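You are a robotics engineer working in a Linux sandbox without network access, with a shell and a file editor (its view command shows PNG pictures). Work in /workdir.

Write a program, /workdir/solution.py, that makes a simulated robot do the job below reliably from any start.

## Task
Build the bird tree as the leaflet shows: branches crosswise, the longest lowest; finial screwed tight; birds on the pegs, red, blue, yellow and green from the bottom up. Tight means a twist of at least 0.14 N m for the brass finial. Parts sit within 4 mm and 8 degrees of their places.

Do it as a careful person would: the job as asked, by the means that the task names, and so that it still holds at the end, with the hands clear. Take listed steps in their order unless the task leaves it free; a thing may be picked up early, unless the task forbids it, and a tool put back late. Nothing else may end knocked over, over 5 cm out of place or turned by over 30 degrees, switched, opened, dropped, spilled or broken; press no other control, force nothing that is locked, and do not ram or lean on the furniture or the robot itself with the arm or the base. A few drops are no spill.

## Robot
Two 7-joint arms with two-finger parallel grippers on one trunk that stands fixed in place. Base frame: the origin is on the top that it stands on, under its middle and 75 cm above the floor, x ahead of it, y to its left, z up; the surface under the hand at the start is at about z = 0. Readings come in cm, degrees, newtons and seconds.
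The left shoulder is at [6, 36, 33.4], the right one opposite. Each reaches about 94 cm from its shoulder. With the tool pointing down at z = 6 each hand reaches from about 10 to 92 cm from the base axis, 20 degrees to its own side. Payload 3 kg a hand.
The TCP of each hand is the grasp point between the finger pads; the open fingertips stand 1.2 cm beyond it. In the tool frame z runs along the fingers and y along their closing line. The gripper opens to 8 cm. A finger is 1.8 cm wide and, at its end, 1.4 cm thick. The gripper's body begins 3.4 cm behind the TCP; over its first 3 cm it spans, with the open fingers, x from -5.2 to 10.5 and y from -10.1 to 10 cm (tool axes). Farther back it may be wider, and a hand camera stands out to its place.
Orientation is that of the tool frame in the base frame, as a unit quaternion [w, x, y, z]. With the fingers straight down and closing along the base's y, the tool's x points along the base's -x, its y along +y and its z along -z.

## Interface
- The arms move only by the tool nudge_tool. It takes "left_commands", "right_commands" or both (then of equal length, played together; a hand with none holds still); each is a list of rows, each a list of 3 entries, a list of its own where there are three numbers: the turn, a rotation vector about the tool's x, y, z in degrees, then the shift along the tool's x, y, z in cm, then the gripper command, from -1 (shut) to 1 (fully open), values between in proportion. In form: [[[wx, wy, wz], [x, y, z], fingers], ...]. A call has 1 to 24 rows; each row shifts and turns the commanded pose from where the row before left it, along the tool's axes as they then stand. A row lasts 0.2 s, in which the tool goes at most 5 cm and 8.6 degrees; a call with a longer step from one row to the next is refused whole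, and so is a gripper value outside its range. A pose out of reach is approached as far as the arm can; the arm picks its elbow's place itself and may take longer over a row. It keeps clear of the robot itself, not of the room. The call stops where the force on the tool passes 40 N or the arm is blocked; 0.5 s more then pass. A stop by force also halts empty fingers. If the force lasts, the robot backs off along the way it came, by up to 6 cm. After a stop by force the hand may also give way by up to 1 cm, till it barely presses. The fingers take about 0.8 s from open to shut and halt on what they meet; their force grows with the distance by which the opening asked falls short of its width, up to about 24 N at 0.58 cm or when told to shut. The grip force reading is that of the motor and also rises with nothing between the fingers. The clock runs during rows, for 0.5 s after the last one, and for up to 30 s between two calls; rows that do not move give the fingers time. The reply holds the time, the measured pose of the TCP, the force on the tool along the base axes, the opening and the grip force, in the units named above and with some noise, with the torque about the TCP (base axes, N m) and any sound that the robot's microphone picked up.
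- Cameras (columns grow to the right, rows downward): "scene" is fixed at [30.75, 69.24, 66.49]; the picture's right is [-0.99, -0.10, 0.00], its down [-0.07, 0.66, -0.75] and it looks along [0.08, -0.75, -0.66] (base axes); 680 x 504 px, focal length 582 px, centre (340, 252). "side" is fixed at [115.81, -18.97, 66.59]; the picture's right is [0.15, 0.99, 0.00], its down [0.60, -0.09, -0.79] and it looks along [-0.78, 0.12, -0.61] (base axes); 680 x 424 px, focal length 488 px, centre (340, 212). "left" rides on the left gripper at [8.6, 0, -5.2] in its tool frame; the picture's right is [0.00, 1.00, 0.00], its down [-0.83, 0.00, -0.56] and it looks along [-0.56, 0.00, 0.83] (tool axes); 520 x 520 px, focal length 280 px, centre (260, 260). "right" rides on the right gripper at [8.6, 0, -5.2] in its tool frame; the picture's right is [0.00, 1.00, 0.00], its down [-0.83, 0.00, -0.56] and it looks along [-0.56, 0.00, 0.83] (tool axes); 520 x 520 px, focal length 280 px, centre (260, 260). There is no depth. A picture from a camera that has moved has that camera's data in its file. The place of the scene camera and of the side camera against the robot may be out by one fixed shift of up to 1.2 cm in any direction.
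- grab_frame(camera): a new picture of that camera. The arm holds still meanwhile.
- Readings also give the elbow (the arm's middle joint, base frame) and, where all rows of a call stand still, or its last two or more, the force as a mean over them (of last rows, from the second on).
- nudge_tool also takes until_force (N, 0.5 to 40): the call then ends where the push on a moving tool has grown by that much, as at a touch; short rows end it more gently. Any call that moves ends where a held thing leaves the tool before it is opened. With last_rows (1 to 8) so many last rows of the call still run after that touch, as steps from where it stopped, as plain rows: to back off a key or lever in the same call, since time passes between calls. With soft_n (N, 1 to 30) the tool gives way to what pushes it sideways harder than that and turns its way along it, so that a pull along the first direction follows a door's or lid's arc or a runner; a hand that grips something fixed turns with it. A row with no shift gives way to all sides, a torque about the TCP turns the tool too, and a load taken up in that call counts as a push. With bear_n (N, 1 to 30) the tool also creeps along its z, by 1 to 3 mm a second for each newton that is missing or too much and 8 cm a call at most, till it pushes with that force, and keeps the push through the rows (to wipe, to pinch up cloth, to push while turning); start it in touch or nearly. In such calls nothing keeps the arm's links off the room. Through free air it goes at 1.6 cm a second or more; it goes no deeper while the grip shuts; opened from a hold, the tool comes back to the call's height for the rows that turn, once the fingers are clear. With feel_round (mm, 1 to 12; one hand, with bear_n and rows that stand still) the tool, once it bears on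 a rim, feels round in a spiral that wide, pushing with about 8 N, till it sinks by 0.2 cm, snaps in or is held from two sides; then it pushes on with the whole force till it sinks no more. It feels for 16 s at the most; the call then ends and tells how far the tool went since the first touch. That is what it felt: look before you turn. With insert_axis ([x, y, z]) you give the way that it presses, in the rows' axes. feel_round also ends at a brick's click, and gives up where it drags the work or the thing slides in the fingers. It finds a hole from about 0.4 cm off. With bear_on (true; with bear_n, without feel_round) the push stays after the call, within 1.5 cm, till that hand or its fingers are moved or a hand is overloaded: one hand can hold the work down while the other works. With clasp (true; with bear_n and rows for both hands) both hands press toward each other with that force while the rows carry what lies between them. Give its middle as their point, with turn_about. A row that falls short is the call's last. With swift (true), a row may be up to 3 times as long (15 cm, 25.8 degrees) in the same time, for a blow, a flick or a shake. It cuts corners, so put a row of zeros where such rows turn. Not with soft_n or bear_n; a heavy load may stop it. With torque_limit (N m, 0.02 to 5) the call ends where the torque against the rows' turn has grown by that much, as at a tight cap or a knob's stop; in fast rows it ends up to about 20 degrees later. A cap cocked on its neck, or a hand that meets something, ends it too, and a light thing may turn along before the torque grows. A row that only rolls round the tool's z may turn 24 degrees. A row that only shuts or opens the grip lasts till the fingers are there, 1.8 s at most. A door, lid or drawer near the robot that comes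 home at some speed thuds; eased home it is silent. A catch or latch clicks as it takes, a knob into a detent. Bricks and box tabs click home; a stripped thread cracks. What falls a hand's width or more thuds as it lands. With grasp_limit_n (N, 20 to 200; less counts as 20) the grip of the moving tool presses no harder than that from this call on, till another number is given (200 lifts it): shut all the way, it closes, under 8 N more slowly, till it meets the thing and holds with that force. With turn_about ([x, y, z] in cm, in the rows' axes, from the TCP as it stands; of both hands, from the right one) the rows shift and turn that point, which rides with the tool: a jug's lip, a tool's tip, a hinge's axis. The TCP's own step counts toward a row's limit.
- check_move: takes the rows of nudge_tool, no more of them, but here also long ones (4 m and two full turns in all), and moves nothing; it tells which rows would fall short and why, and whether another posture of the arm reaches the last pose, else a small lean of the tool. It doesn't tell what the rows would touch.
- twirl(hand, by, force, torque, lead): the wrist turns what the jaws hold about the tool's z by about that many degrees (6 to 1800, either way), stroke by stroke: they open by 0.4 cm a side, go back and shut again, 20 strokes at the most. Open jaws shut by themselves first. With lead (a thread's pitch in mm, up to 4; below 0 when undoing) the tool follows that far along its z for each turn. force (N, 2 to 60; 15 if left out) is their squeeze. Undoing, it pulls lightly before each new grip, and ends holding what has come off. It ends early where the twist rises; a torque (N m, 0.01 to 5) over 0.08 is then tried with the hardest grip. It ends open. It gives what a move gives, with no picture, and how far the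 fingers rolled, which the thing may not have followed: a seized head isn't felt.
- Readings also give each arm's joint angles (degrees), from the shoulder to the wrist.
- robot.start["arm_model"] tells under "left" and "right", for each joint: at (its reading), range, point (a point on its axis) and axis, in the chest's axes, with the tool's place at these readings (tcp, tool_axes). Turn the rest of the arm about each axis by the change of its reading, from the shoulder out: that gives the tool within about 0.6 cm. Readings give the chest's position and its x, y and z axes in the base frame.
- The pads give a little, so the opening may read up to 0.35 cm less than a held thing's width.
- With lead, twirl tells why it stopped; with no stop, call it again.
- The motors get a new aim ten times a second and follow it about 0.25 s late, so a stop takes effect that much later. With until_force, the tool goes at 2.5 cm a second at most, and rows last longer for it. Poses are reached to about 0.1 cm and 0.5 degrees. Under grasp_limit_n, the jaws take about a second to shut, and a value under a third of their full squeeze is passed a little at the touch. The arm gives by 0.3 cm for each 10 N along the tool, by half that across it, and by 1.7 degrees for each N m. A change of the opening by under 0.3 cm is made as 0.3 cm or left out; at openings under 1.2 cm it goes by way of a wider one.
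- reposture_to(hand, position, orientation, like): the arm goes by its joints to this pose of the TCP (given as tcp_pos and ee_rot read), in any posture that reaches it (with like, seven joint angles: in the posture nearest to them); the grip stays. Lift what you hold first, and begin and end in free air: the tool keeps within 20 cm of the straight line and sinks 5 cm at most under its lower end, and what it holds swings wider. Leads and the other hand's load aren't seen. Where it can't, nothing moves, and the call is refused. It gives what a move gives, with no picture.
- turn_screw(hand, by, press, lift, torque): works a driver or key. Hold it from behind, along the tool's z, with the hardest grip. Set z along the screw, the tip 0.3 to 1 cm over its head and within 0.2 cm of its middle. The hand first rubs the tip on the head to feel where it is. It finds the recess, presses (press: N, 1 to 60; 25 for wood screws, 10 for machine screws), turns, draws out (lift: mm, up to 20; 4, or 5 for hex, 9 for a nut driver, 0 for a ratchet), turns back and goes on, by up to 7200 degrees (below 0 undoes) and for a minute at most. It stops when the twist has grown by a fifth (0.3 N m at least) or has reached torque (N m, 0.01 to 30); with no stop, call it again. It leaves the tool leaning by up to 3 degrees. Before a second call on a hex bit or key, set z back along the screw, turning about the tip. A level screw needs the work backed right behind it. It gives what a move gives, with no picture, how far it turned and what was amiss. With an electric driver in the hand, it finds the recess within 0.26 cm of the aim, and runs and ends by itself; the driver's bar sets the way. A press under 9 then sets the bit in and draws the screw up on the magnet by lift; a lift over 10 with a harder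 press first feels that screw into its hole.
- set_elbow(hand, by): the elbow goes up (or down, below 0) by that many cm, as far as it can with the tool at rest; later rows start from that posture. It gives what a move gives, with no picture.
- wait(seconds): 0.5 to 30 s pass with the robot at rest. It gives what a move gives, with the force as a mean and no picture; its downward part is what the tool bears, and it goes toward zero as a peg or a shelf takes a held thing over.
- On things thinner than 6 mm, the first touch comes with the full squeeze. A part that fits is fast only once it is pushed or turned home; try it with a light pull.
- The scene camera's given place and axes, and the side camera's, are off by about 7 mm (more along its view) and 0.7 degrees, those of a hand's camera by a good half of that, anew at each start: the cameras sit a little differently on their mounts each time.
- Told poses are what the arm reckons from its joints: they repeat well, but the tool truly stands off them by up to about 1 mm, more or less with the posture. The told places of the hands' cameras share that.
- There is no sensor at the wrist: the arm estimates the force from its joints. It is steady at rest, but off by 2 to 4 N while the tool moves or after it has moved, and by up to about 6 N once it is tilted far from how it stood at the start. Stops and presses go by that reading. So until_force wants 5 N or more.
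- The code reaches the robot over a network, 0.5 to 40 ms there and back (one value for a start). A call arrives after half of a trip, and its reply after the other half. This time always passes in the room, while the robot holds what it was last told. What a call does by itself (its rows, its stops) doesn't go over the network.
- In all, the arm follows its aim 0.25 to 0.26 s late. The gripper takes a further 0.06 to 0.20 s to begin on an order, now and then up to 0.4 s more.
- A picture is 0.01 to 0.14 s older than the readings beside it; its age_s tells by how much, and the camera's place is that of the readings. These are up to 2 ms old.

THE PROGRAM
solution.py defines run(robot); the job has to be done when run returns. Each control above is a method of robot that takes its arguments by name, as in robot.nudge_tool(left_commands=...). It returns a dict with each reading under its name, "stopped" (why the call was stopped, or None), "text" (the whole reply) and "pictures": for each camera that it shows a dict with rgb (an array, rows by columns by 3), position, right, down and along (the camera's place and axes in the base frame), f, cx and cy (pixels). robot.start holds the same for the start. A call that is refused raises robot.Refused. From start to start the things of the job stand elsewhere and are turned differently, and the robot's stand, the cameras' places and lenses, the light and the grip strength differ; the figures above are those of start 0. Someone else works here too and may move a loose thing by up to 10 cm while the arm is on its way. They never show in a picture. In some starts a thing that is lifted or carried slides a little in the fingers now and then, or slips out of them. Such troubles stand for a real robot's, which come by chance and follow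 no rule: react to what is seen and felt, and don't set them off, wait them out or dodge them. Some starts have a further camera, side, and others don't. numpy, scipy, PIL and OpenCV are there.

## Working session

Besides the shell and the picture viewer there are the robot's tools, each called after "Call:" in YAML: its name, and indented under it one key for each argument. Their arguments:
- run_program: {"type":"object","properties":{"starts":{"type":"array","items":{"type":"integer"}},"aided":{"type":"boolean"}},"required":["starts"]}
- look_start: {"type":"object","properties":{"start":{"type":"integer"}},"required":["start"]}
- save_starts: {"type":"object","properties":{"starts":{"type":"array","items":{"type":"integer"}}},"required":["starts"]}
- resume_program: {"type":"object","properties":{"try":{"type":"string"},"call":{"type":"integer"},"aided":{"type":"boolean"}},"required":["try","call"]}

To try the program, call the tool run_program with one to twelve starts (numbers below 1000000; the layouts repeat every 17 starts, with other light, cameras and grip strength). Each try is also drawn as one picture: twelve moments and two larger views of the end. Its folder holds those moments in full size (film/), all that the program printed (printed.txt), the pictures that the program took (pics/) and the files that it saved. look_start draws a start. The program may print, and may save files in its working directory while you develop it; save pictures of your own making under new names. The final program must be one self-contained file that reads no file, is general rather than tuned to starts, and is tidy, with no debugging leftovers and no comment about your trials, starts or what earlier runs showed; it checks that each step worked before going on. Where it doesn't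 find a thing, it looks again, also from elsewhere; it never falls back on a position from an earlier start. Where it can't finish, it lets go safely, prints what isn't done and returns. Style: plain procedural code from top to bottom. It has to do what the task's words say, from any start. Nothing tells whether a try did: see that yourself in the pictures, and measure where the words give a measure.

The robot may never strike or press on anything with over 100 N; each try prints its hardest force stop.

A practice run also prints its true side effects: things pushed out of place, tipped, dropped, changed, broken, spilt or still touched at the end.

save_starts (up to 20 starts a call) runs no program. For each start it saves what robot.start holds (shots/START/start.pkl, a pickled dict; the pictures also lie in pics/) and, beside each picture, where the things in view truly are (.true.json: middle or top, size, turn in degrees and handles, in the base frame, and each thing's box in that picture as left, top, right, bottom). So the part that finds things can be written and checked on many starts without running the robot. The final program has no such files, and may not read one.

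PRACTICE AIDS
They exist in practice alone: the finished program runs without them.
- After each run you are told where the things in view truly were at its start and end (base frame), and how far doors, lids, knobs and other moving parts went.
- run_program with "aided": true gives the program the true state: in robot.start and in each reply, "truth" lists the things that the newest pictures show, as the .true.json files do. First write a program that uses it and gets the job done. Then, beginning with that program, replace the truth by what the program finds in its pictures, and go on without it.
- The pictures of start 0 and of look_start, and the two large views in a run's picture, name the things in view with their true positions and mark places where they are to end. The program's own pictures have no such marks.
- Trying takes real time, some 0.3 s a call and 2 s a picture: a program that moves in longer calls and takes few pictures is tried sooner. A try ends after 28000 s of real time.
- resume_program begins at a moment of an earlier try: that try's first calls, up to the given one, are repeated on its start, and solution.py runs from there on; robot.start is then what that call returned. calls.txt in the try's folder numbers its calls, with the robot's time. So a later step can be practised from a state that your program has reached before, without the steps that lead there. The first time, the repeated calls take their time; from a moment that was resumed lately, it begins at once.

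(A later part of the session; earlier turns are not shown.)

```bash
cd /workdir; cat src/g_find.py
```

```text
# ---------------------------------------------------------------- finding the parts

GRID_STEP = 0.4


def ground_height(points):
    """The height of the table, the board or the base under some points."""
    x, y, _ = np.moveaxis(np.abs(apply(inv(job.site), points)), -1, 0)
    on_board = (x < BOARD_HALF[0]) & (y < BOARD_HALF[1])
    return np.where(np.maximum(x, y) < BASE_HALF, BASE_TOP, BOARD_TOP * on_board)


def locate_leaflet(views):
    """Finds the leaning leaflet by the lines that frame its pictures, and notes it as an obstacle."""
    across, up = np.linspace(-20, 20, 40), np.linspace(1.5, 28.5, 24)
    lines = [(0, y, z) for y in across for z in (0.8, 9.7, 18.5, 27.2)]
    lines += [(0, y, z) for y in (-20.2, -10.1, 0, 10.1, 20.2) for z in up if z < 27 and (z > 9.7 or y < -10 or y > 20)]
    lines = apply(turn("y", -30), np.array(lines))
    ink = []
    for view in views:
        grey = view.rgb.mean(2)
        paper = cv2.morphologyEx(grey, cv2.MORPH_CLOSE, np.ones((7, 7), np.uint8))
        ink.append(np.clip((paper - grey) / 15, 0, 1) * (paper > np.percentile(grey, 65)) * view.free)
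    best = np.array([-17.5, -7.0, 0.0])
    for blur, reach, steps in ((2.5, (5, 13, 7), (21, 41, 11)), (1.0, (0.6, 0.8, 1.2), (9, 9, 9))):
        trials = np.array(list(product(*(np.linspace(b - r, b + r, n) for b, r, n in zip(best, reach, steps)))))
        frames = np.array([job.site @ shift(x, y) @ turn("z", heading) for x, y, heading in trials])
        points = apply(frames, lines)
        match = sum(pick_pixels(cv2.GaussianBlur(marks.astype(np.float32), (0, 0), blur), project(view, points)).mean(1)
                    for view, marks in zip(views, ink))
        best, frame = trials[match.argmax()], frames[match.argmax()]
    job.leaflet = [block((-3, -21.4, -1), (0.3, 21.4, 30.5), frame @ turn("y", -30))]


def top_view(views, kind, lift):
    """A grid over the table, and how much of a kind's colour the views see there on parts lifted off the ground.

    Known parts are left out, but not wholly if a lifted part may lie across them.
    """
    grid = apply(job.site, floor_grid(np.arange(-40, 22, GRID_STEP), np.arange(-60, 59, GRID_STEP), 0))
    grid[..., 2] = ground_height(grid) + {"branch": 0.7, "stem": 1.2}.get(kind, 1.4) + lift
    seen, coloured = np.zeros((2, *grid.shape[:2]))
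    for view in views:
        hidden = np.zeros(view.free.shape, np.uint8)
        for part in job.parts:
            if part.pose is not None and part.hand is None:
                for piece in part.shape.pieces[:3]:
                    paint_hull(hidden, project(view, apply(part.pose, piece)))
        trust = view.free * np.where(hidden, 0.04 * (lift > 0), 1)
        pixels = project(view, grid)
        weight = pick_pixels(trust, pixels) * (25 / norm(grid - eye_of(view)[:3, 3], axis=2)) ** 3
        seen += weight
        coloured += weight * pick_pixels(kind_mask(view, kind), pixels)
    return grid, (coloured / (seen + 0.15)).astype(np.float32)


def likely_places(grid, colour, outline, count):
    """The vacant places and headings where a patch of colour best matches a part's outline, a bar with round ends."""
    half, radius = outline
    ticks = GRID_STEP * np.arange(-int((half + radius + 2) / GRID_STEP), int((half + radius + 2) / GRID_STEP) + 1)
    headings = np.arange(0, 180, 4) if half else [0]
    matches = []
    for heading in headings:
        along, across, _ = np.moveaxis(np.abs(apply(turn("z", -heading), floor_grid(ticks, ticks, 0))), -1, 0)
        beyond = np.hypot(np.maximum(along - half, 0), across) - radius
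        inside, around = beyond < 0, (beyond > 0.5) & (beyond < 1.6)
        zones = [inside, inside & (along >= half - 1), around, around & (along >= half) & (across < radius)]
        weights = sum(sign * zone / zone.sum() for sign, zone in zip((0.5, 0.5, -0.5, -0.5), zones))
        matches.append(cv2.filter2D(colour, -1, weights.astype(np.float32)))
    match, best = np.max(matches, 0), np.argmax(matches, 0)
    places = []
    while len(places) < count and match.max() > 0.17:
        peak = np.unravel_index(match.argmax(), match.shape)
        if not is_taken(grid[peak]):
            places.append((grid[peak], headings[best[peak]] + heading_of(job.site[:, 0])))
        match[norm((grid - grid[peak])[..., :2], axis=2) < 2.2 + half / 4] = 0
    return places


def attitudes(kind, heading, slopes):
    """The ways in which a part of a kind may stand, and those in which it may lie or lean; a long one may slope."""
    lines = [turn("z", heading) @ turn("y", -slope) for slope in slopes]
    if kind == "stem":
        return [line @ turn("y", 90) for line in lines], [line @ turn("y", -90) for line in lines]
    if kind == "branch":
        return lines, [line @ turn("x", roll) for line in lines for roll in (-25, 25, -55, 55, -90, 90, -149, 149, 180)]
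    rolls = range(0, 360, 30) if kind in BIRD_COLOURS else [0]
    leans = {"spacer": (25, 60, 90), "finial": (30, 90, 120)}.get(kind, (30, 97))
    lying = [turn("z", toward) @ turn("y", lean) @ turn("z", roll)
             for lean, toward, roll in product(leans, range(0, 360, 24), rolls)]
    return [turn("z", roll) for roll in rolls], lying


def colour_cover(pieces, poses, views, kind):
    """For each pose, the share of some pieces' outer points that the views see in a kind's colour."""
    points = np.vstack([piece.mean(0) + 0.8 * (piece[::len(piece) // 12 + 1] - piece.mean(0)) for piece in pieces])
    seen, coloured = np.zeros((2, len(poses)))
    for view in views:
        pixels = project(view, apply(poses, points))
        free = pick_pixels(view.free, pixels)
        seen += free.sum(1)
        coloured += (free & pick_pixels(kind_mask(view, kind), pixels)).sum(1)
    return coloured / (seen + 1)


def silhouette_match(shape, pose, views, kind):
    """How well the shape's silhouette and the patch of its colour there overlap, from 0 to 1."""
    shared, either = 0.0, 1.0
    for view in views:
        pieces = [project(view, apply(pose, piece)) for piece in shape.pieces]
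        band = int(0.6 * view.focal / norm(centre_of(shape, pose) - eye_of(view)[:3, 3])) + 1
        left, top = np.maximum(np.vstack(pieces).min(0).astype(int) - band, 0)
        right, bottom = np.maximum(np.vstack(pieces).max(0).astype(int) + band, 0)
        free, coloured = (image[top:bottom, left:right] for image in (view.free, kind_mask(view, kind)))
        if free.size:
            inside = np.zeros(free.shape, np.uint8)
            for piece in pieces:
                paint_hull(inside, piece - (left, top))
            near = cv2.dilate(inside, np.ones((2 * band + 1, 2 * band + 1), np.uint8)) > 0
            shared += (free & coloured & (inside > 0)).sum()
            either += (free & near & (coloured | (inside > 0))).sum()
    return shared / either


def settled(part, pose, views):
    """A loose part's pose, fitted from a guess on, and its match. A round part gets its y axis level."""
    shape, covers = part.shape, covers_for(part, pose)
    upright = lean_of(pose) < 0.1 and not shape.outline[0]
    if shape.outline[0]:
        spread = (0.25, 0.25, 0.3, 2.5, 2.5, 2)
    else:
        spread = (0.2, 0.2, 0.1, 0, 0, 9) if upright else (0.2, 0.2, 0.2, 9, 9, 9)
    pose, quality = fit_pose(shape, pose, views, spread, part.kind, covers)
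    if part.kind == "spacer" and lean_of(pose) > 90:
        pose = pose @ shift(z=SPACER_HEIGHT) @ turn("x", 180)
    if part.kind in ROUND_KINDS:
        pose = shift(*pose[:3, 3]) @ turn("z", 0 if upright else heading_of(pose[:, 2])) @ turn("y", lean_of(pose))
    quality = np.sqrt(quality * silhouette_match(shape, pose, views, part.kind))
    if part.kind == "stem":
        quality *= 0.85 + 0.25 * colour_cover(shape.pieces[1:], pose[None], views, "finial")[0]
    elif not upright and lean_of(pose) > (100 if part.kind == "branch" else 0):
        quality *= 0.95
    height = clearance(shape, pose)
    if abs(height) > 0.3 and not shape.outline[0]:
        quality *= 0.93
    return moved(pose, (0, 0, -height if abs(height) < 0.3 else 0)), quality


def best_views(place, views):
    """The nearest views that show a place clearly."""
    around = place + 1.5 * np.array(list(product((-1, 1), (-1, 1), [0])))
    views = [view for view in views if pick_pixels(view.free, project(view, around)).mean() > 0.7]
    views.sort(key=lambda view: norm(eye_of(view)[:3, 3] - place))
    reach = [norm(eye_of(view)[:3, 3] - place) for view in views]
    return [view for k, view in enumerate(views[:3]) if k < 2 or reach[k] < 1.5 * reach[0]]


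def clearance(shape, poses):
    """How high a shape floats above the ground in some poses."""
    corners = apply(poses, shape.corners[::len(shape.corners) // 150 + 1])
    return (corners[..., 2] - ground_height(corners)).min(-1)


def grounded(shape, centres, turns, lifts):
    """The poses of a shape that is turned in some ways, some lifts off the ground, its middle over some points."""
    poses = np.array([shift(*centre) @ np.array(turns) @ shift(*-shape.middle) for centre in centres])
    poses[..., 2, 3] -= clearance(shape, poses)
    return np.concatenate([shift(z=lift) @ poses for lift in lifts])


def long_axis(part, pose):
    """The heading and the slope of a long part."""
    axis = pose[:3, 2 if part.kind == "stem" else 0]
    return heading_of(axis), np.degrees(np.arcsin(axis[2]))


def fit_at(part, place, heading, views, lifted=False):
    """The best fit of a part at a place and its match, tried from the attitudes that suit its colour, then its edges.

    A lifted part may lie on other things.
    """
    shape, views = part.shape, best_views(place, views)
    if len(views) < 2:
        return None, 0.0
    steps = np.array(list(product((0, -0.35, 0.35), (0, -0.35, 0.35), [0])))
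    lifts = (0, 0.5, 1, 1.7) if lifted else (0.7, 0) if part.kind == "stem" else [0]
    fits, tries = [], 2 + lifted
    for group in attitudes(part.kind, heading, np.arange(-18, 19, 4.5) if lifted else [0]):
        poses = grounded(shape, place + steps, group, lifts)
        cover = np.array([colour_cover(shape.pieces[:3], some, views, part.kind) for some in poses])
        poses = poses[cover.argmax(0), np.arange(len(group))][np.argsort(-cover.max(0))[:20]]
        poses = sorted(poses, key=lambda pose: -silhouette_match(shape, pose, views, part.kind))
        fits += [settled(part, pose, views) for pose in poses[:tries]]
    pose = max(fits, key=lambda fit: fit[1])[0]
    heading, slope = long_axis(part, pose)
    standing, lying = attitudes(part.kind, heading, [slope])
    lifts = [max(clearance(shape, pose), 0) if lifted or part.kind == "stem" else 0]
    if part.kind in BIRD_COLOURS:
        poses = [*grounded(shape, [centre_of(shape, pose)], standing, lifts)[0],
                 *(pose @ turn("z", roll) for roll in range(15, 360, 15))]
    else:
        poses = grounded(shape, [centre_of(shape, pose)], standing + lying, lifts)[0]
    covers = covers_for(part, pose)
    poses = sorted(poses, key=lambda pose: -edge_match(shape, pose, views, part.kind, covers))
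    return max(fits + [settled(part, pose, views) for pose in poses[:tries]], key=lambda fit: fit[1])


def find_parts(views, least, lifts=(0,)):
    """Gives a pose to each lost part that the views show; the best matches take their places first."""
    while True:
        lost, fits = [part for part in job.parts if part.pose is None], []
        groups = {}
        for part in lost:
            groups.setdefault((part.kind, id(part.shape)), []).append(part)
        for alike, lift in product(groups.values(), lifts):
            part, count = alike[0], len(alike) + 2 + 3 * (len(lost) < 4 and not lift)
            for place, heading in likely_places(*top_view(views, part.kind, lift), part.shape.outline, count):
                fits.append((*fit_at(part, place, heading, views, lift > 0), alike))
        for pose, quality, alike in sorted(fits, key=lambda fit: -fit[1]):
            free = [part for part in alike if part.pose is None]
            if free and quality > least and not is_taken(centre_of(free[0].shape, pose)):
                free[0].pose = pose
        if all(part.pose is None for part in lost):
            return


def is_taken(place):
    known = [part for part in job.parts if part.pose is not None and part.hand is None]
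    return any(gaps(place[None], part_boxes(part, part.pose))[0] < 0.1 for part in known)
```

```bash
cd /workdir; cat src/h_plan.py; cat dev/hooks.py; cat mk.sh
```

```text
# ---------------------------------------------------------------- where each part belongs

JAW_ROOM, LOOK_BACK, AIM_BACK, STEP_ASIDE, HOVER, LONGEST_SLIDE, APART = 0.6, 7.0, 4.0, 1.5, 1.5, 7.0, 10.0
SHALLOW, DEAD_END = 5.0, 30.0
DRAG = 1.0  # Tightening the finial turns the branches back by this much.


def mate_of(part):
    """The thing that a part goes into or onto."""
    if part.kind in BIRD_COLOURS:
        return [other for other in job.parts if other.kind == "branch"][part.level]
    return job.base if part.kind == "stem" else job.parts[0]


def seats(part):
    """The poses in which a part is in its place, and how far above them it begins to go on."""
    mate, quarters = mate_of(part).pose, [turn("z", angle) for angle in range(0, 360, 90)]
    if part.kind == "stem":
        return mate @ shift(z=STEM_FOOT) @ np.array(quarters), BASE_TOP - STEM_FOOT
    forward = turn("z", heading_of(job.site[:, 0]) - heading_of(mate[:, 0]))
    if part.kind in BIRD_COLOURS:
        pegs = [mate @ peg @ forward for peg in mate_of(part).shape.pegs]
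        perched = [other.pose for other in job.parts if other.kind == part.kind and other.built and other is not part]
        return np.array([peg for peg in pegs if all(norm((peg - pose)[:3, 3]) > 4 for pose in perched)]), PEG_HEIGHT
    height = BASE_TOP - STEM_FOOT + part.level * (SPACER_HEIGHT + BRANCH_THICKNESS)
    turns = [turn("z", angle) for angle in range(0, 360, 15)]
    if part.kind == "finial":
        height = STEM_WOOD
    elif part.kind == "branch":
        height += SPACER_HEIGHT
        turns = [forward @ turn("z", DRAG) @ about for about in quarters[1 - part.level % 2::2]]
    else:
        turns = turns[::2] + [about @ shift(z=SPACER_HEIGHT) @ turn("x", 180) for about in turns[::2]]
    return mate @ shift(z=height) @ np.array(turns), STEM_LENGTH - height


# ---------------------------------------------------------------- choosing a grasp

def stem_grasps():
    """Each grasp is: how the part turns as the jaws close, the tool's pose on it then, its width there and a cost."""
    heights, pitches = (1.5, 4, 7, 10, 13, 16, 18), range(-120, -50, 10)
    for roll, z, side, pitch, back in product(range(-14, 15, 7), heights, range(0, 360, 90), pitches, (0.2, 0.5, 0.8)):
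        yield (turn("z", roll), shift(z=z) @ pointing(side, pitch) @ shift(z=-back), 1.18,
               abs(roll) / 25 + abs(z - 10) / 10 + abs(pitch + 70) / 60 + back + SHALLOW * (abs(z - 10) > 4))


def branch_grasps(shape):
    """By the hub or across an arm, from above or below; over an arm's faces when it lies on its side; or by a peg."""
    spots = [side * x for x in (3.2, 4.5, 6.5, 8.5) for side in (-1, 1) if x < shape.outline[0]]
    holds = [(shift(x, 0, z), 1.8 if x else 2.8, abs(x) / 4 + z - 1.4 + SHALLOW * (abs(x) > 7))
             for x in [0, *spots] for z in (1.4, 1.7)]
    holds += [(shift(z=BRANCH_THICKNESS) @ turn("x", 180) @ hold, width, cost + SHALLOW) for hold, width, cost in holds]
    holds += [(shift(x, 0, 0.5) @ turn("x", side) @ shift(z=z), 1.0, abs(x) / 4 + z + 1 + SHALLOW * (abs(x) > 4))
              for x, side in product(spots, (-90, 90))
              for z in ((0, 0.6, 1.2) if abs(x) < shape.outline[0] - 1.8 else [1.55])]
    for roll, (hold, width, cost), side, pitch in product((0, -9, 9, -18, 18), holds, (0, 180), range(-50, 40, 10)):
        yield shift(z=0.5) @ turn("x", roll) @ shift(z=-0.5), hold @ pointing(side, pitch), width, cost + abs(roll) / 22
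    for peg, side in product(shape.pegs, range(45, 405, 45)):
        yield np.eye(4), peg @ shift(z=1.55) @ pointing(side), 0.36, SHALLOW + 2 * abs(np.cos(np.radians(side)))


def round_grasps(width, holds, step):
    """Across the axis, at some heights on it and with the tool drawn back by some way."""
    for (z, back), side, pitch in product(holds, np.arange(0, 360, step), np.arange(-180, 180, 7.5)):
        yield (np.eye(4), shift(z=z) @ pointing(side, pitch) @ shift(z=-back), width,
               back / 2 + abs(z - holds[0][0]) / 3 + SHALLOW * (back > 1))


def end_grasps(length):
    """From end to end, for a part that lies against something."""
    for side, flip, pitch, back in product(range(0, 360, 15), (0, 180), (-30, 0, 20), (0.1, 0.6)):
        across = shift(z=length / 2) @ turn("z", side) @ turn("x", 90)
        yield np.eye(4), across @ pointing(flip, pitch) @ shift(z=-back), length, SHALLOW + 0.5


def bird_grasps(shape):
    """By the body where the fingers miss the tail, from tail to breast, or by the head."""
    body = list(round_grasps(2.75, [(1.1, 0.35), (1.1, 0.7), (1.4, 0.45), (0.65, 0.1), (1.1, 1.15), (0.65, 1.15)], 7.5))
    tail = clustered(skin(shape.boxes[2], 0.2))
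    gap = least_gap(inv(np.array([grasp[1] for grasp in body])), tail, finger_boxes(2.75))
    yield from (grasp for grasp, room in zip(body, gap) if room > 0.08)
    offs, pitches = np.arange(-22.5, 23, 7.5), np.arange(-135, 136, 7.5)
    for off, flip, pitch, back in product(offs, (90, 270), pitches, (0, 0.4, 0.8)):
        lengthwise = shift(-0.4, 0, 1.85) @ turn("z", off) @ turn("y", -7)
        if back or abs(pitch) > 25:  # Taken deep from straight above, the tail rides up off the pad.
            yield np.eye(4), lengthwise @ pointing(flip, pitch) @ shift(z=-back), 3.5, 1 + abs(off) / 12 + back
    for side, flip, pitch in product(range(-45, 46, 15), (0, 180), range(-30, 31, 15)):
        head = shift(0.3, 0, 2.84) @ pointing(side + flip, pitch)
        yield np.eye(4), head @ shift(z=-0.75), 1.74, SHALLOW + 1 + abs(pitch) / 60
    yield from end_grasps(3.7)


def grasps_of(part):
    """A table of the grasps in which the hand is clear of the part itself.

    Those that cost SHALLOW or more are a last resort, for getting it out of a tight spot.
    """
    shape = part.shape
    if not hasattr(shape, "grasps"):
        if part.kind == "stem":
            found = stem_grasps()
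        elif part.kind == "spacer":
            holds = [(1.6, 0.1), (2.2, 0.1), (1.0, 0.1), (1.6, 0.6), (2.2, 0.6), (1.6, 1.1)]
            found = [*round_grasps(3.0, holds, 30), *end_grasps(SPACER_HEIGHT)]
        elif part.kind == "finial":
            holds = [(0.8, 0.3), (0.8, 0.65), (1.35, 0.4), (0.8, 1.05), (0.8, 1.35), (1.5, 1.05)]
            found = round_grasps(2.42, holds, 15)
        else:
            found = branch_grasps(shape) if part.kind == "branch" else bird_grasps(shape)
        roll, tool, width, cost = map(np.array, zip(*found))
        clear = np.min([least_gap(tool, job.body[hand], shape.boxes) for hand in HANDS], 0) > 0.35
        shape.grasps = np.rec.fromarrays([roll @ tool, tool, width, cost], dtype=[
            ("taken", float, (4, 4)), ("held", float, (4, 4)), ("width", float), ("cost", float)])[clear]
    return shape.grasps


def committed(part):
    """Whether a little less room and reach will do, as for a part that is in the hand or cannot be taken otherwise."""
    return part.hand is not None or part.cramped


def room_for(hand, part, tools, widths, steps):
    """The least room that the opened hand has at some poses, each shifted by some steps along its own axes.

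    Below zero it has too little. The part that it works on is not in its way.
    """
    boxes, room, slack = obstacles(hand, part), np.full(len(tools), 2.0), 0.15 * committed(part)
    ground, things = boxes[:len(job.ground)], boxes[len(job.ground):]
    for width in np.unique(widths):
        fingers, body = clustered(finger_points(width + JAW_ROOM)), job.body[hand]
        pairs = (fingers, ground, 0.12, 20), (body, ground, 0.3, 2), (body, things, 0.6, 1), (fingers, things, 0.25, 2)
        for step, (cloud, near, margin, gain) in product(steps, pairs):
            some = np.flatnonzero((widths == width) & (room > 0))
            gap = least_gap(tools[some] @ shift(*step), cloud, near)
            room[some] = np.minimum(room[some], gain * (gap - margin + slack))
    return room


def sidesteps(back):
    """The least steps from a part to where the hand looks at it from either side."""
    return [(0, side * STEP_ASIDE / (2 if job.due.cramped else 1), -back) for side in (-1, 1)]


def way_out(back):
    return [(0, 0, -z) for z in np.arange(0, back, 2)] + sidesteps(back)


def tightness(room):
    return np.where(room > 0, 0.35 / (np.abs(room) + 0.25), np.inf)


def with_reach(hand, part, tools, cost, back, *later):
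    """Adds the cost of the arm's posture to those of tool poses, from which it slides on to some later ones.

    The cost is infinite out of reach, and after two failures there.
    """
    failures = sum((norm((tools - pose)[:, :3, 3], axis=1) < 3) & (norm((tools - pose)[:, :3, :3], axis=(1, 2)) < 0.45)
                   for who, pose in job.failed if who == hand)
    cost = cost + np.where(failures > 1, np.inf, 2 * failures)
    some = np.flatnonzero(np.isfinite(cost))
    if len(some):
        least_ease, grain = (0.1, 0.3) if committed(part) else (0.45, 1)
        keys = np.round(np.hstack([tools[some, :3, 3] / 2.5, tools[some, :3, :2].reshape(-1, 6) * 4]) / grain)
        _, first, alike = np.unique(keys + 0.0, axis=0, return_index=True, return_inverse=True)
        postures, effort = best_postures(hand, tools[some[first]], least_ease, sidesteps(back))
        cost[some] += effort[alike.ravel()]
        postures = postures[alike.ravel()]
        for goals in [*(tools @ shift(*step) for step in sidesteps(back)), tools, *later]:
            some, postures = some[np.isfinite(cost[some])], postures[np.isfinite(cost[some])]
            if len(some):
                postures, ease = solve_arm(hand, goals[some], postures)
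                cost[some[(ease < 0.6 * least_ease) | (arm_gap(hand, postures) < 1 + least_ease)]] = np.inf
    return cost


def ground_costs(hand, part, tools, widths):
    """What it costs to take up or put down a part with the tool at some poses."""
    cost = np.full(len(tools), np.inf)
    down = np.flatnonzero(tools[:, 2, 2] < -0.45)
    cost[down] = tightness(room_for(hand, part, tools[down], widths[down], way_out(LOOK_BACK))) + 1 + tools[down, 2, 2]
    return with_reach(hand, part, tools, cost, LOOK_BACK)


def raised(tools, seat, height):
    """Tool poses shifted along the way in which a part goes onto its seat."""
    tools = np.array(tools)
    tools[..., :3, 3] += np.multiply.outer(height, seat[:3, 2])
    return tools


def mount_costs(hand, part, held, widths):
    """For each way to hold a part and each of its seats: the cost, and how high above the seat it is let go."""
    poses, entry = seats(part)
    tools = (poses @ held[:, None]).reshape(-1, 4, 4)
    keys = np.column_stack([tools[:, :3].reshape(-1, 12), np.repeat(widths, len(poses))]).round(2)
    _, first, alike = np.unique(keys + 0.0, axis=0, return_index=True, return_inverse=True)
    tools, widths = tools[first], np.repeat(widths, len(poses))[first]
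    room, drop = np.where(tools[:, 2, 2] < 0.2, 2.5, -1.0), np.zeros(len(tools))
    if part.kind == "finial":
        on_seat = inv(poses[0]) @ tools
        room[(on_seat[:, 2, 2] > -0.9985) | (on_seat[:, 2, 3] > 2)] = -1  # Twirling needs a deep, straight hold.
    elif part.kind in BIRD_COLOURS:
        room[tools[:, 2, 0] < -0.3] = -1  # A low camera judges the distance to the peg poorly.
    some = np.flatnonzero(room > 0)
    room[some] = room_for(hand, part, raised(tools[some], poses[0], entry + HOVER), widths[some], way_out(AIM_BACK))
    cost = np.full(len(tools), np.inf)
    longest = min(LONGEST_SLIDE, max(entry - 3, 0))
    highest = {"spacer": longest, "branch": longest, "finial": 0.5}.get(part.kind, 0.0)
    for height in sorted({*np.arange(0, entry + 1, 1.0), highest})[::-1]:
        some = np.flatnonzero(room > 0)
        lowered = raised(tools[some], poses[0], height)
        room[some] = np.minimum(room[some], room_for(hand, part, lowered, widths[some], [(0, 0, 0)]))
        if height <= highest:
            here = tightness(np.minimum(room[some], room_for(hand, part, lowered, widths[some], way_out(AIM_BACK)[1:])))
            better = here + 0.15 * height < cost[some]
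            cost[some[better]], drop[some[better]] = here[better] + 0.15 * height, height
    cost += 0.8 * np.maximum(0.5 - tools[:, 2, 0], 0)
    hover, lowest = raised(tools, poses[0], entry + HOVER), raised(tools, poses[0], drop)
    cost = with_reach(hand, part, hover, cost, AIM_BACK, lowest, lowest @ shift(z=-AIM_BACK))
    return cost[alike].reshape(len(held), len(poses)), drop[alike].reshape(len(held), len(poses))


def free_spots(part):
    """Clear places on the board, well apart from each other, the roomiest first."""
    spots = np.array(table_spots((-9, -4, 0, 4, 10.5), range(-38, 39, 4))) + (0, 0, BOARD_TOP)
    room = gaps(spots[:, None] + [(0, 0, 2), (0, 0, 8)], obstacles("left", part)[2:]).min(1)
    merit = np.where(room > 4, np.minimum(room, 11) - norm(spots[:, :2] - (48, 0), axis=1) / 7, -np.inf)
    chosen = []
    while len(chosen) < 3 and np.isfinite(merit.max()):
        chosen.append(spots[merit.argmax()])
        merit[norm(spots - chosen[-1], axis=1) < 9] = -np.inf
    return chosen


def ways_to_rest(part, upright):
    """Each way is: how the part comes to rest, how far it is tilted off that when let go, and how high.

    A part that is let go a little tilted rights itself. A lying bird may be rolled to get its tail out of the way.
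    """
    if upright:
        tilts = {"stem": [], "branch": [0]}.get(part.kind, [0, -6, 6, -12, 12, -18, 18, -24, 24])
        return [(np.eye(4), tilt, 0.05) for tilt in tilts]
    rolls = (0, -27, 27) if part.kind in BIRD_COLOURS and lean_of(part.pose) > 60 else [0]
    attitude = moved(part.pose, -part.pose[:3, 3])
    return [(attitude @ turn("z", roll), 0, height) for roll in rolls for height in (0.1, 0.7)]


def resting_poses(part, spot, attitude):
    lowest = apply(attitude, part.shape.corners - part.shape.middle)[:, 2].min()
    turns = np.array([turn("z", angle) for angle in range(0, 360, 30)])
    return shift(*spot) @ shift(z=-lowest) @ turns @ attitude @ shift(*-part.shape.middle)


def useful_grasps(part, spot, attitude):
    """For each hand, the best grasps on a part that rests in the open, and what it costs to go on from them."""
    key, pose = tuple(attitude[:3, :3].round(1).ravel()), resting_poses(part, np.array([150, 0, 0]), attitude)[0]
    if key not in job.worked_out:
        grasps = grasps_of(part)
        grasps = grasps[((pose @ grasps.taken)[:, 2, 2] < -0.6) & (grasps.cost < SHALLOW)]
        grasps = grasps[room_for("left", part, pose @ grasps.taken, grasps.width, [(0, 0, 0)]) > 0]
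        job.worked_out[key] = []
        for hand in HANDS:
            cost = mount_costs(hand, part, grasps.held, grasps.width)[0].min(1, initial=np.inf)
            if lean_of(attitude) > 10:
                some = np.argsort(grasps.cost + 8 * grasps.held[:, 2, 2])[:30]
                righting = putting_costs(hand, part, grasps.held[some], grasps.width[some], spot, True)[0]
                cost[some] = np.minimum(cost[some], righting)
< truncated lines 268-301 >
...  chosen[some[better]] = tools[cost.argmin(0), np.arange(len(some))][better]
    return best, chosen


def stopovers(part):
    """Where and whether upright to put a part down for a new grasp, the better choices first."""
    return [(spot, upright) for upright, spot in product((True, False), free_spots(part))]


def choose_grasp(part, hands, like=None):
    """The hand and grasp with which a loose part gets onto its seat, or else onto a spot from which it does.

    With like, only grasps that resemble that pose count.
    """
    options = []
    for hand in hands:
        grasps = grasps_of(part)
        if like is not None:
            tools = part.pose @ grasps.taken
            grasps = grasps[resembles(like, tools, 2.5) & can_slide_to(hand, tools)]
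        cost = ground_costs(hand, part, part.pose @ grasps.taken, grasps.width) + grasps.cost
        options.append((hand, grasps[np.isfinite(cost)], cost[np.isfinite(cost)]))
    best = (np.inf, None, None)
    for spot, upright in [(None, None)] * (part is job.due) + stopovers(part):
        for hand, grasps, cost in options:
            if spot is None:
                some = np.flatnonzero(grasps.cost < SHALLOW)
            else:
                some = np.argsort(cost + 5 * upright * np.maximum(grasps.held[:, 2, 2], -0.75))[:40]
            if len(some):
                grasps = grasps[some]
                cost = cost[some] + (mount_costs(hand, part, grasps.held, grasps.width)[0].min(1) if spot is None
                                     else putting_costs(hand, part, grasps.held, grasps.width, spot, upright)[0])
                best = min(best, (cost.min(), hand, grasps[cost.argmin()]), key=lambda option: option[0])
        if best[0] < DEAD_END:
            break
    return best[1:]


def can_take(part):
    grasps = grasps_of(part)
    return any(np.isfinite(ground_costs(hand, part, part.pose @ grasps.taken, grasps.width)).any() for hand in HANDS)


def next_to_take(part):
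    """A loose part itself, or else a neighbour that has to be moved out of its way first."""
    part.cramped = False
    if can_take(part):
        return part
    body = np.vstack([skin(box, 1) for box in part_boxes(part, part.pose)])
    loose = [other for other in job.parts if other is not part and other.pose is not None and not other.built]
    loose = sorted(loose, key=lambda other: gaps(body, part_boxes(other, other.pose)).min())[:3]
    for count, neighbour in enumerate(loose, 1):
        poses = [other.pose for other in loose[:count]]
        for other in loose[:count]:
            other.pose = None
        helps = can_take(part)
        for other, pose in zip(loose, poses):
            other.pose = pose
        if helps and can_take(neighbour):
            return neighbour
    part.cramped = True
    return part


def choose_meeting(part):
    """For passing a held branch on in free air: the giver's pose and posture, and the taker's pose on the branch."""
    giver, taker, held = part.hand, HANDS[part.hand == "left"], inv(part.in_hand)
    ways = product((35, 45, 55), (-25, 0, 25), (70, 90, 110), range(0, 360, 45), (0, 180))
    poses, holds = map(np.array, zip(*[
        (shift(x, 0, 45) @ turn("z", swing + (90 if taker == "left" else -90)) @ turn("y", lean) @ turn("z", about),
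         shift(-np.copysign(4.5, held[0, 3]), 0, 1.3) @ pointing(side)) for x, swing, lean, about, side in ways]))
    postures, cost = best_postures(giver, poses @ held, 0.3, [(0, 0, -APART)])
    cost += best_postures(taker, poses @ holds, 0.3, [(0, 0, -APART)])[1]
    if np.isinf(cost.min()):
        raise Setback("the hands cannot meet")
    return poses[cost.argmin()] @ held, postures[cost.argmin()], holds[cost.argmin()]


def choose_stopover(part):
    """The tool's pose for putting a held part down and whether it then stands; no pose if there is no room."""
    best = (np.inf, None, None)
    for spot, upright in stopovers(part):
        cost, tools = putting_costs(part.hand, part, inv(part.in_hand)[None], np.array([part.width]), spot, upright)
        best = min(best, (cost[0], tools[0], upright), key=lambda option: option[0])
        if best[0] < DEAD_END:
            break
    return best[1:]

# ======== practice hooks
import pickle as _pk, time as _tm, os as _os, traceback as _tb
np.set_printoptions(precision=2, suppress=True, linewidth=200)
_D = SimpleNamespace(n=0, k=0, truth={}, t0=_tm.time(), log=open('log.txt', 'w'), quiet=0)
_LIMIT = 5400
def _say(*a): print(f"[{_D.n} {job.now['time']:.0f}s]", *a, file=_D.log, flush=True)
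class _Proxy:
    def __init__(s, r, start): s._r, s.start, s.Refused = r, start, r.Refused
    def __getattr__(s, name):
        def f(**kw):
            if _tm.time() - _D.t0 > _LIMIT: raise RuntimeError('practice time limit')
            try: r = getattr(s._r, name)(**kw); _D.n += 1
            except s.Refused as e:
                _say('   REFUSED', name, str(e)[:90], kw.get('hand'), np.round(kw.get('like', 0)), 'from', posture(kw['hand']).round() if 'hand' in kw else ''); raise
            if r.get('truth'): _D.truth = r['truth']
            heard = [l for l in r['text'].split('\n') if 'heard' in l or 'leant' in l or 'struck' in l or l.startswith(('stopped:', 'fingers rolled'))]
            if name == 'twirl': _say('   twirl', kw['by'], r.get('stopped'), tool_pose(kw['hand'])[2, 3].round(2), r[kw['hand'] + '_tcp_pos'], r[kw['hand'] + '_width'])
            if r.get('stopped') or heard: _say('   !', name, (r.get('stopped') or '')[:110], heard or '')
            return r
        return f
def _true(part, pose):
    T = _D.truth.get('things', []) if isinstance(_D.truth, dict) else _D.truth
    if not T or pose is None: return ''
    off = {'stem': (0, 0, 10), 'branch': (0, 0, .925), 'finial': (0, 0, 1.5), None: (0, 0, 2.6)}.get(part.kind, (-.39, 0, 1.86) if part.kind in BIRD_COLOURS else (0, 0, 1.6))
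    c = apply(pose, np.array([off]))[0]; t = min(T, key=lambda t: norm(c - t['centre']))
    if norm(c - t['centre']) > 1.5: return ''
    return f"err{c - t['centre']} l{lean_of(pose):.1f}/{t['tilt']} h{heading_of(pose[:, 0]):.0f}/{t['yaw']}"
def _desc(T):
    T = inv(job.site) @ T
    return f"({T[0,3]:.1f} {T[1,3]:.1f} {T[2,3]:.1f} h{heading_of(np.cross(T[:3,1],[0,0,-1])):.0f} t{np.degrees(np.arctan2(-T[2,0],-T[2,2])):.0f} r{np.degrees(np.arcsin(T[2,1])):.0f})"
def _overlay(shape, seen, v, covers, size=260):
    c = apply(seen, shape.middle[None])[0]; half = min(norm(shape.corners - shape.middle, axis=1).max() * 1.3, 12)
    x = project(v, c[None], np.eye(4))[0]; w = min(half / max(c[2], 1) * v.focal, 260); k = size / 2 / w
    if w == 260: x = v.centre
    A = np.array([[k, 0, size / 2 - k * x[0]], [0, k, size / 2 - k * x[1]]])
    im = cv2.warpAffine(v.rgb, A, (size, size), flags=cv2.INTER_CUBIC); im = (255 * (np.clip(im, 0, 255) / 255) ** .75).astype(np.uint8)
    p, n, wt, o = visible_edges(shape, v, seen, covers)
    for q, oo in zip(project(v, p, inv(seen)) @ A[:, :2].T + A[:, 2], o):
        cv2.circle(im, tuple(int(a) for a in np.rint(q * 8)), 4, (0, 255, 255) if oo else (255, 0, 255), -1, cv2.LINE_AA, 3)
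    return im
def _state(): return {k: v for k, v in vars(job).items() if k not in ('robot', 'debug_fits', 'debug_plan', 'worked_out', 'now')}
def _pic(tag, part, poses, views):
    _os.makedirs('ov', exist_ok=True); _D.k += 1
    ims = [_overlay(part.shape, inv(eye_of(v)) @ P, v, covers_for(part, P)(v)) for P, v in zip(poses, views)]
    cv2.imwrite(f'ov/{_D.n:04d}_{tag}_{part.kind}.jpg', np.hstack(ims)[..., ::-1])
def _keep(tag, part, views, **more):
    "the inputs of a fit, to repeat it offline"
    _os.makedirs('fits', exist_ok=True)
    slim = [{k: (x.astype(np.uint8) if k == 'rgb' else x) for k, x in vars(v).items() if k != 'kinds'} for v in views]
    for s, v in zip(slim, views): s['rgb'] = cv2.imencode('.png', np.clip(np.rint(v.rgb), 0, 255).astype(np.uint8))[1]
    parts = [{k: x for k, x in vars(p).items() if k != 'shape'} for p in job.parts]
    _pk.dump(dict(views=slim, parts=parts, index=[p is part for p in job.parts].index(True), site=job.site, lens=job.lens, cast=job.cast, leaflet=job.leaflet,
                  base=job.base.pose, truth=_D.truth, now={k: v for k, v in job.now.items() if k != 'pictures'}, **more), open(f'fits/{_D.n:04d}_{tag}.pkl', 'wb'))
def _wrap(name):
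    def deco(g):
        f = globals()[name]; globals()[name] = lambda *a, **k: g(f, *a, **k)
    return deco
def _checkpoint(tag):
    _os.makedirs('ck', exist_ok=True)
    now = {k: v for k, v in job.now.items() if k != 'pictures'}
    grasps = {id(p.shape): vars(p.shape).pop('grasps', None) for p in job.parts[::-1] if hasattr(p.shape, 'grasps')}
    _pk.dump((_state(), now, {k: v for k, v in job.robot.start.items() if k != 'pictures'}), open(f'ck/{_D.n}.pkl', 'wb'))
    for p in job.parts:
        if grasps.get(id(p.shape)) is not None: p.shape.grasps = grasps[id(p.shape)]
    _say(tag)
@_wrap('install')
def _(f, part):
    _checkpoint(f'=== {part.name} ' + ('lost' if part.pose is None else f'{(inv(job.site) @ part.pose)[:3, 3]} lean {lean_of(part.pose):.0f}') + f' real {_tm.time() - _D.t0:.0f}')
    return f(part)
@_wrap('next_to_take')
def _(f, part):
    r = f(part)
    if r is not part or part.cramped: _say('  TIGHT', r.name, part.cramped)
    return r
@_wrap('choose_grasp')
def _(f, part, *a, **k):
    t = _tm.time(); h, g = f(part, *a, **k)
    if h is None: _say('  no grasp')
    else: _say(f'  grasp {h} w{g.width:.1f} g{g.cost:.1f} {_desc(part.pose @ g.taken)} [{_tm.time() - t:.0f}s]')
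    return h, g
_fits = []
@_wrap('settled')
def _(f, *a, **k):
    r = f(*a, **k); _fits.append(r[1]); return r
@_wrap('refit')
def _(f, part, views, *a):
    P = part.pose; _fits.clear(); _keep('refit', part, views); r = f(part, views, *a)
    _say(f'  refit {part.name} q{_fits[0]:.2f}/{max(_fits):.2f}', 'LOST' if part.pose is None else f'moved {(centre_of(part.shape, part.pose) - centre_of(part.shape, P))} rot {norm(rotation_between(P, part.pose)):.0f}', _true(part, part.pose))
    _pic('refit', part, [P if part.pose is None else part.pose] * len(views), views); return r
@_wrap('fit_in_hand')
def _(f, part, views):
    P = part.in_hand; _keep('hand', part, views); q = f(part, views)
    _say(f'  in hand q{q:.2f} w{job.now[part.hand + "_width"]} d{(centre_of(part.shape, part.in_hand) - centre_of(part.shape, P))} r{rotation_between(inv(part.in_hand), inv(P))}', _true(part, views[-1].tool @ part.in_hand))
    _pic('hand', part, [v.tool @ part.in_hand for v in views], views); return q
@_wrap('fit_mate')
def _(f, part, views):
    m = mate_of(part); P = m.pose; _keep('mate', part, views); q = f(part, views); tip = np.array([[0, 0, 20. * (m.kind == 'stem') + 4 * (m.kind is None)]])
    _say(f'  mate q{q:.2f} d{(apply(m.pose, tip) - apply(P, tip))[0]} r{rotation_between(P, m.pose)}', _true(m, m.pose))
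    _pic('mate', m, [m.pose] * len(views), views); return q
@_wrap('is_seated')
def _(f, part, views, *a):
    _keep('seat', part, views); g = globals(); fp = g['fit_pose']; got = []
    g['fit_pose'] = lambda *a, **k: (got.append(fp(*a, **k)), got[-1])[1]
    r = f(part, views, *a); g['fit_pose'] = fp; P, q = got[-1]; seat = mate_of(part).pose @ inv(mate_of(part).seat) @ part.seat
    _say(f'  seated {r} q{q:.2f} d{centre_of(part.shape, P) - centre_of(part.shape, seat)} r{rotation_between(seat, P)}', _true(part, P))
    _pic('seat', part, [P] * len(views), views); return r
@_wrap('feel_to')
def _(f, hand, goal, *a):
    r = f(hand, goal, *a); _say(f'  feel {_desc(goal)} short {r:.2f} off {(tool_pose(hand) - goal)[:3, 3]} F {job.now[hand + "_ft_force"]} w{job.now[hand + "_width"]}'); return r
@_wrap('mount')
def _(f, part):
    _checkpoint('  mount'); return f(part)
@_wrap('choose_seat')
def _(f, part, *a, **k):
    s, d = f(part, *a, **k); _say('  seat', None if s is None else f'{_desc(s @ inv(part.in_hand))} drop {d:.1f}'); return s, d
_print = print
def print(*a, **k):
    if 'test drop' not in str(a): _print(*a, **k)
    if 'file' not in k: _say('  SETBACK', *a)
@_wrap('branch_sag')
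def _(f, part, seat, view):
    _keep('sag', part, [view], seat=seat); r = f(part, seat, view); _say(f'  sag {r:.2f}'); return r
@_wrap('fit_at')
def _(f, *a, **k):
    r = f(*a, **k); job.debug_fits = getattr(job, 'debug_fits', []) + [r]; return r
@_wrap('find_parts')
def _(f, views, least, *a, **k):
    lost = [p for p in job.parts if p.pose is None]; job.debug_fits = []; t = _tm.time(); f(views, least, *a, **k)
    if 0 < len(lost) < 8:
        _say('  find', [(p.name, 'no' if p.pose is None else f'{(inv(job.site) @ p.pose)[:3, 3]} {_true(p, p.pose)}') for p in lost], sorted([round(float(x[1]), 2) for x in job.debug_fits])[::-1][:4], f'[{_tm.time() - t:.0f}s]')
        for p in lost:
            if p.pose is not None: vs = best_views(centre_of(p.shape, p.pose), views); _pic('find', p, [p.pose] * len(vs), vs)
@_wrap('look_over')
def _(f):
    _checkpoint('=== look over'); return f()
for _n in ('put_down', 'search', 'screw_tight'):
    @_wrap(_n)
    def _(f, part, *a, _n=_n):
        _say(' ', _n); r = f(part, *a); _say(' ', _n, 'done', r, '' if part.hand is None else tool_pose(part.hand)[:3, 3]); return r
_run = run
def run(robot):
    try:
        if 'arm_model' in robot.start and robot.start['time'] == 0 or not _RESUME: _run(_Proxy(robot, robot.start))
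        else:
            state, now, start = _pk.load(open('/workdir/runs/%s/ck/%d.pkl' % _RESUME, 'rb'))
            vars(job).update(state); job.now = now; job.robot = _Proxy(robot, start); _D.n = _RESUME[1]; job.worked_out = {}; job.failed = []; job.tried = None; job.base.seat = job.site
            for p in job.parts:
                p.cramped = False; p.shallow = getattr(p, 'shallow', False)
                if p.built and not hasattr(p, 'seat'): p.seat = p.pose
            g = globals(); g['wake_up'] = lambda r: None; g['prepare'] = lambda: None
            g['experiment']() if 'experiment' in g else _run(None)
    except Exception: _say(_tb.format_exc()); raise
    finally: _say('END real', round(_tm.time() - _D.t0), 'cpu', round(_tm.process_time()), 'MB', __import__('resource').getrusage(0).ru_maxrss // 1024, [p.name for p in job.parts if not p.built])
def _one_thread():
    import ctypes
    cv2.setNumThreads(1)
        for f in ('scipy_openblas_set_num_threads64_', 'scipy_openblas_set_num_threads', 'openblas_set_num_threads'):
            if hasattr(ctypes.CDLL(lib), f): getattr(ctypes.CDLL(lib), f)(1)
try: _one_thread()
except Exception: pass
#!/bin/bash
# mk.sh [run call [experiment.py]]  builds solution.py with practice hooks
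cd /workdir
(for f in src/*.py; do cat $f; echo; done; if [ -n "$1" ]; then echo "_RESUME=('$1',$2)"; else echo "_RESUME=None"; fi; cat dev/hooks.py $3) > solution.py
python -c "import ast;ast.parse(open('solution.py').read())" && python -m pyflakes solution.py 2>/dev/null | grep -v "redefinition of unused '_'" | head
```

```bash
cd /workdir; for d in runs/040_start* runs/035_start*; do echo "$d: $(awk '/=== finial/,/=== first red/' $d/log.txt | grep -B3 screw_tight | grep -E 'feel' | tail -1 | cut -c1-140)"; done; cat dev/tpA.txt dev/tpB.txt | tail -n 20
```

```text
runs/040_start110: [347 554s]   feel (0.1 0.3 22.9 h-15 t1 r1) short 0.00 off [0.01 0.02 0.13] F [-0.9, 2.7, 4.6] w2.37
runs/040_start111: [323 522s]   feel (-0.0 -0.1 22.8 h-105 t-0 r-1) short 0.00 off [0.12 0.15 0.49] F [0.3, 1.2, 10.3] w2.42
runs/040_start112: [352 570s]   feel (-0.1 -0.3 23.0 h-90 t1 r-0) short 0.00 off [0.05 0.03 0.06] F [0.6, -1.1, 1.8] w2.34
runs/040_start113: [407 734s]   feel (-0.0 -0.1 22.9 h-90 t1 r0) short 0.00 off [ 0.04 -0.    0.05] F [0.7, -0.5, 2.3] w2.4
runs/040_start114: [478 691s]   feel (0.1 -0.1 22.9 h-90 t1 r0) short 0.00 off [ 0.02 -0.03  0.1 ] F [-0.3, 0.5, 2.1] w2.43
runs/040_start115: [353 572s]   feel (-0.1 0.3 22.8 h-135 t-1 r-1) short 0.54 off [0.03 0.07 0.53] F [0.5, -1.5, 1.8] w2.39
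runs/040_start116: [342 555s]   feel (0.0 0.1 23.0 h-90 t-1 r-1) short 0.00 off [-0.01  0.03  0.04] F [1.2, 0.9, 1.1] w2.33
runs/040_start117: [377 596s]   feel (0.0 0.0 22.6 h-120 t-1 r0) short 0.67 off [0.07 0.01 0.67] F [0.1, -1.5, 0.6] w2.41
runs/040_start118: [328 516s]   feel (0.0 -0.1 22.9 h-89 t-0 r1) short 0.00 off [0.08 0.03 0.12] F [-0.9, -0.2, 3.9] w2.38
runs/040_start119: [336 550s]   feel (0.0 -0.1 22.8 h-165 t1 r0) short 0.00 off [ 0.05 -0.01  0.14] F [0.6, 0.6, 2.0] w2.42
runs/040_start120: [348 562s]   feel (0.0 0.0 22.8 h-120 t-0 r1) short 0.59 off [0.09 0.06 0.58] F [0.9, -1.5, -0.3] w2.42
runs/040_start121: [363 576s]   feel (0.1 -0.0 22.9 h-90 t-1 r0) short 0.17 off [-0.01  0.03  0.17] F [-1.1, 0.2, 0.6] w2.42
runs/035_start85: [343 527s]   feel (0.2 -0.0 22.8 h-165 t-0 r-0) short 0.00 off [-0.    0.04  0.18] F [-1.6, 0.6, 2.0] w2.39
runs/035_start86: [353 531s]   feel (0.1 -0.0 22.7 h-121 t-0 r1) short 0.64 off [0.08 0.08 0.63] F [-1.2, 1.5, 0.8] w2.42
runs/035_start87: [343 502s]   feel (-0.0 -0.1 23.0 h-105 t0 r-0) short 0.00 off [ 0.   -0.01  0.  ] F [0.4, 0.4, 2.8] w2.42
runs/035_start88: [400 581s]   feel (0.0 -0.1 23.0 h-104 t-1 r-0) short 0.00 off [0.06 0.01 0.04] F [-0.9, 1.2, -0.3] w2.45
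runs/035_start89: [366 558s]   feel (0.2 -0.0 23.0 h-16 t-0 r1) short 0.00 off [-0.    0.07  0.01] F [2.2, 1.5, -1.8] w2.39
runs/035_start91: [330 491s]   feel (-0.1 -0.0 22.8 h-105 t-1 r0) short 0.63 off [0.06 0.01 0.63] F [-0.1, 0.3, 1.7] w2.37
runs/035_start93: [370 541s]   feel (0.1 0.0 23.0 h-15 t-0 r0) short 0.00 off [ 0.03 -0.01  0.08] F [-1.0, -0.9, 1.4] w2.34
runs/035_start94: 
runs/035_start95: [396 610s]   feel (0.1 -0.1 22.9 h-105 t-1 r1) short 0.63 off [0.07 0.07 0.62] F [1.0, 0.1, 2.5] w2.39
runs/035_start96: [350 530s]   feel (-0.1 -0.2 22.9 h-105 t0 r-0) short 0.12 off [-0.01 -0.01  0.12] F [2.1, 0.7, 3.3] w2.43
runs/035_start98: [363 558s]   feel (0.0 -0.2 23.0 h-166 t1 r0) short 0.06 off [0.01 0.05 0.03] F [-2.0, 2.1, 2.2] w2.38
runs/035_start99: [324 484s]   feel (0.1 -0.1 23.2 h-90 t0 r0) short 0.00 off [-0.01  0.03  0.02] F [0.9, 0.4, 0.6] w2.37
0 12 cm branch l1 [16. -7.] | l c1.3 w0.4 g5.0 (h-7 t1 r-0 z2.6) -> (h91 t0 r0 z22.4) drop 0.0 mc1.3 [3s]
```

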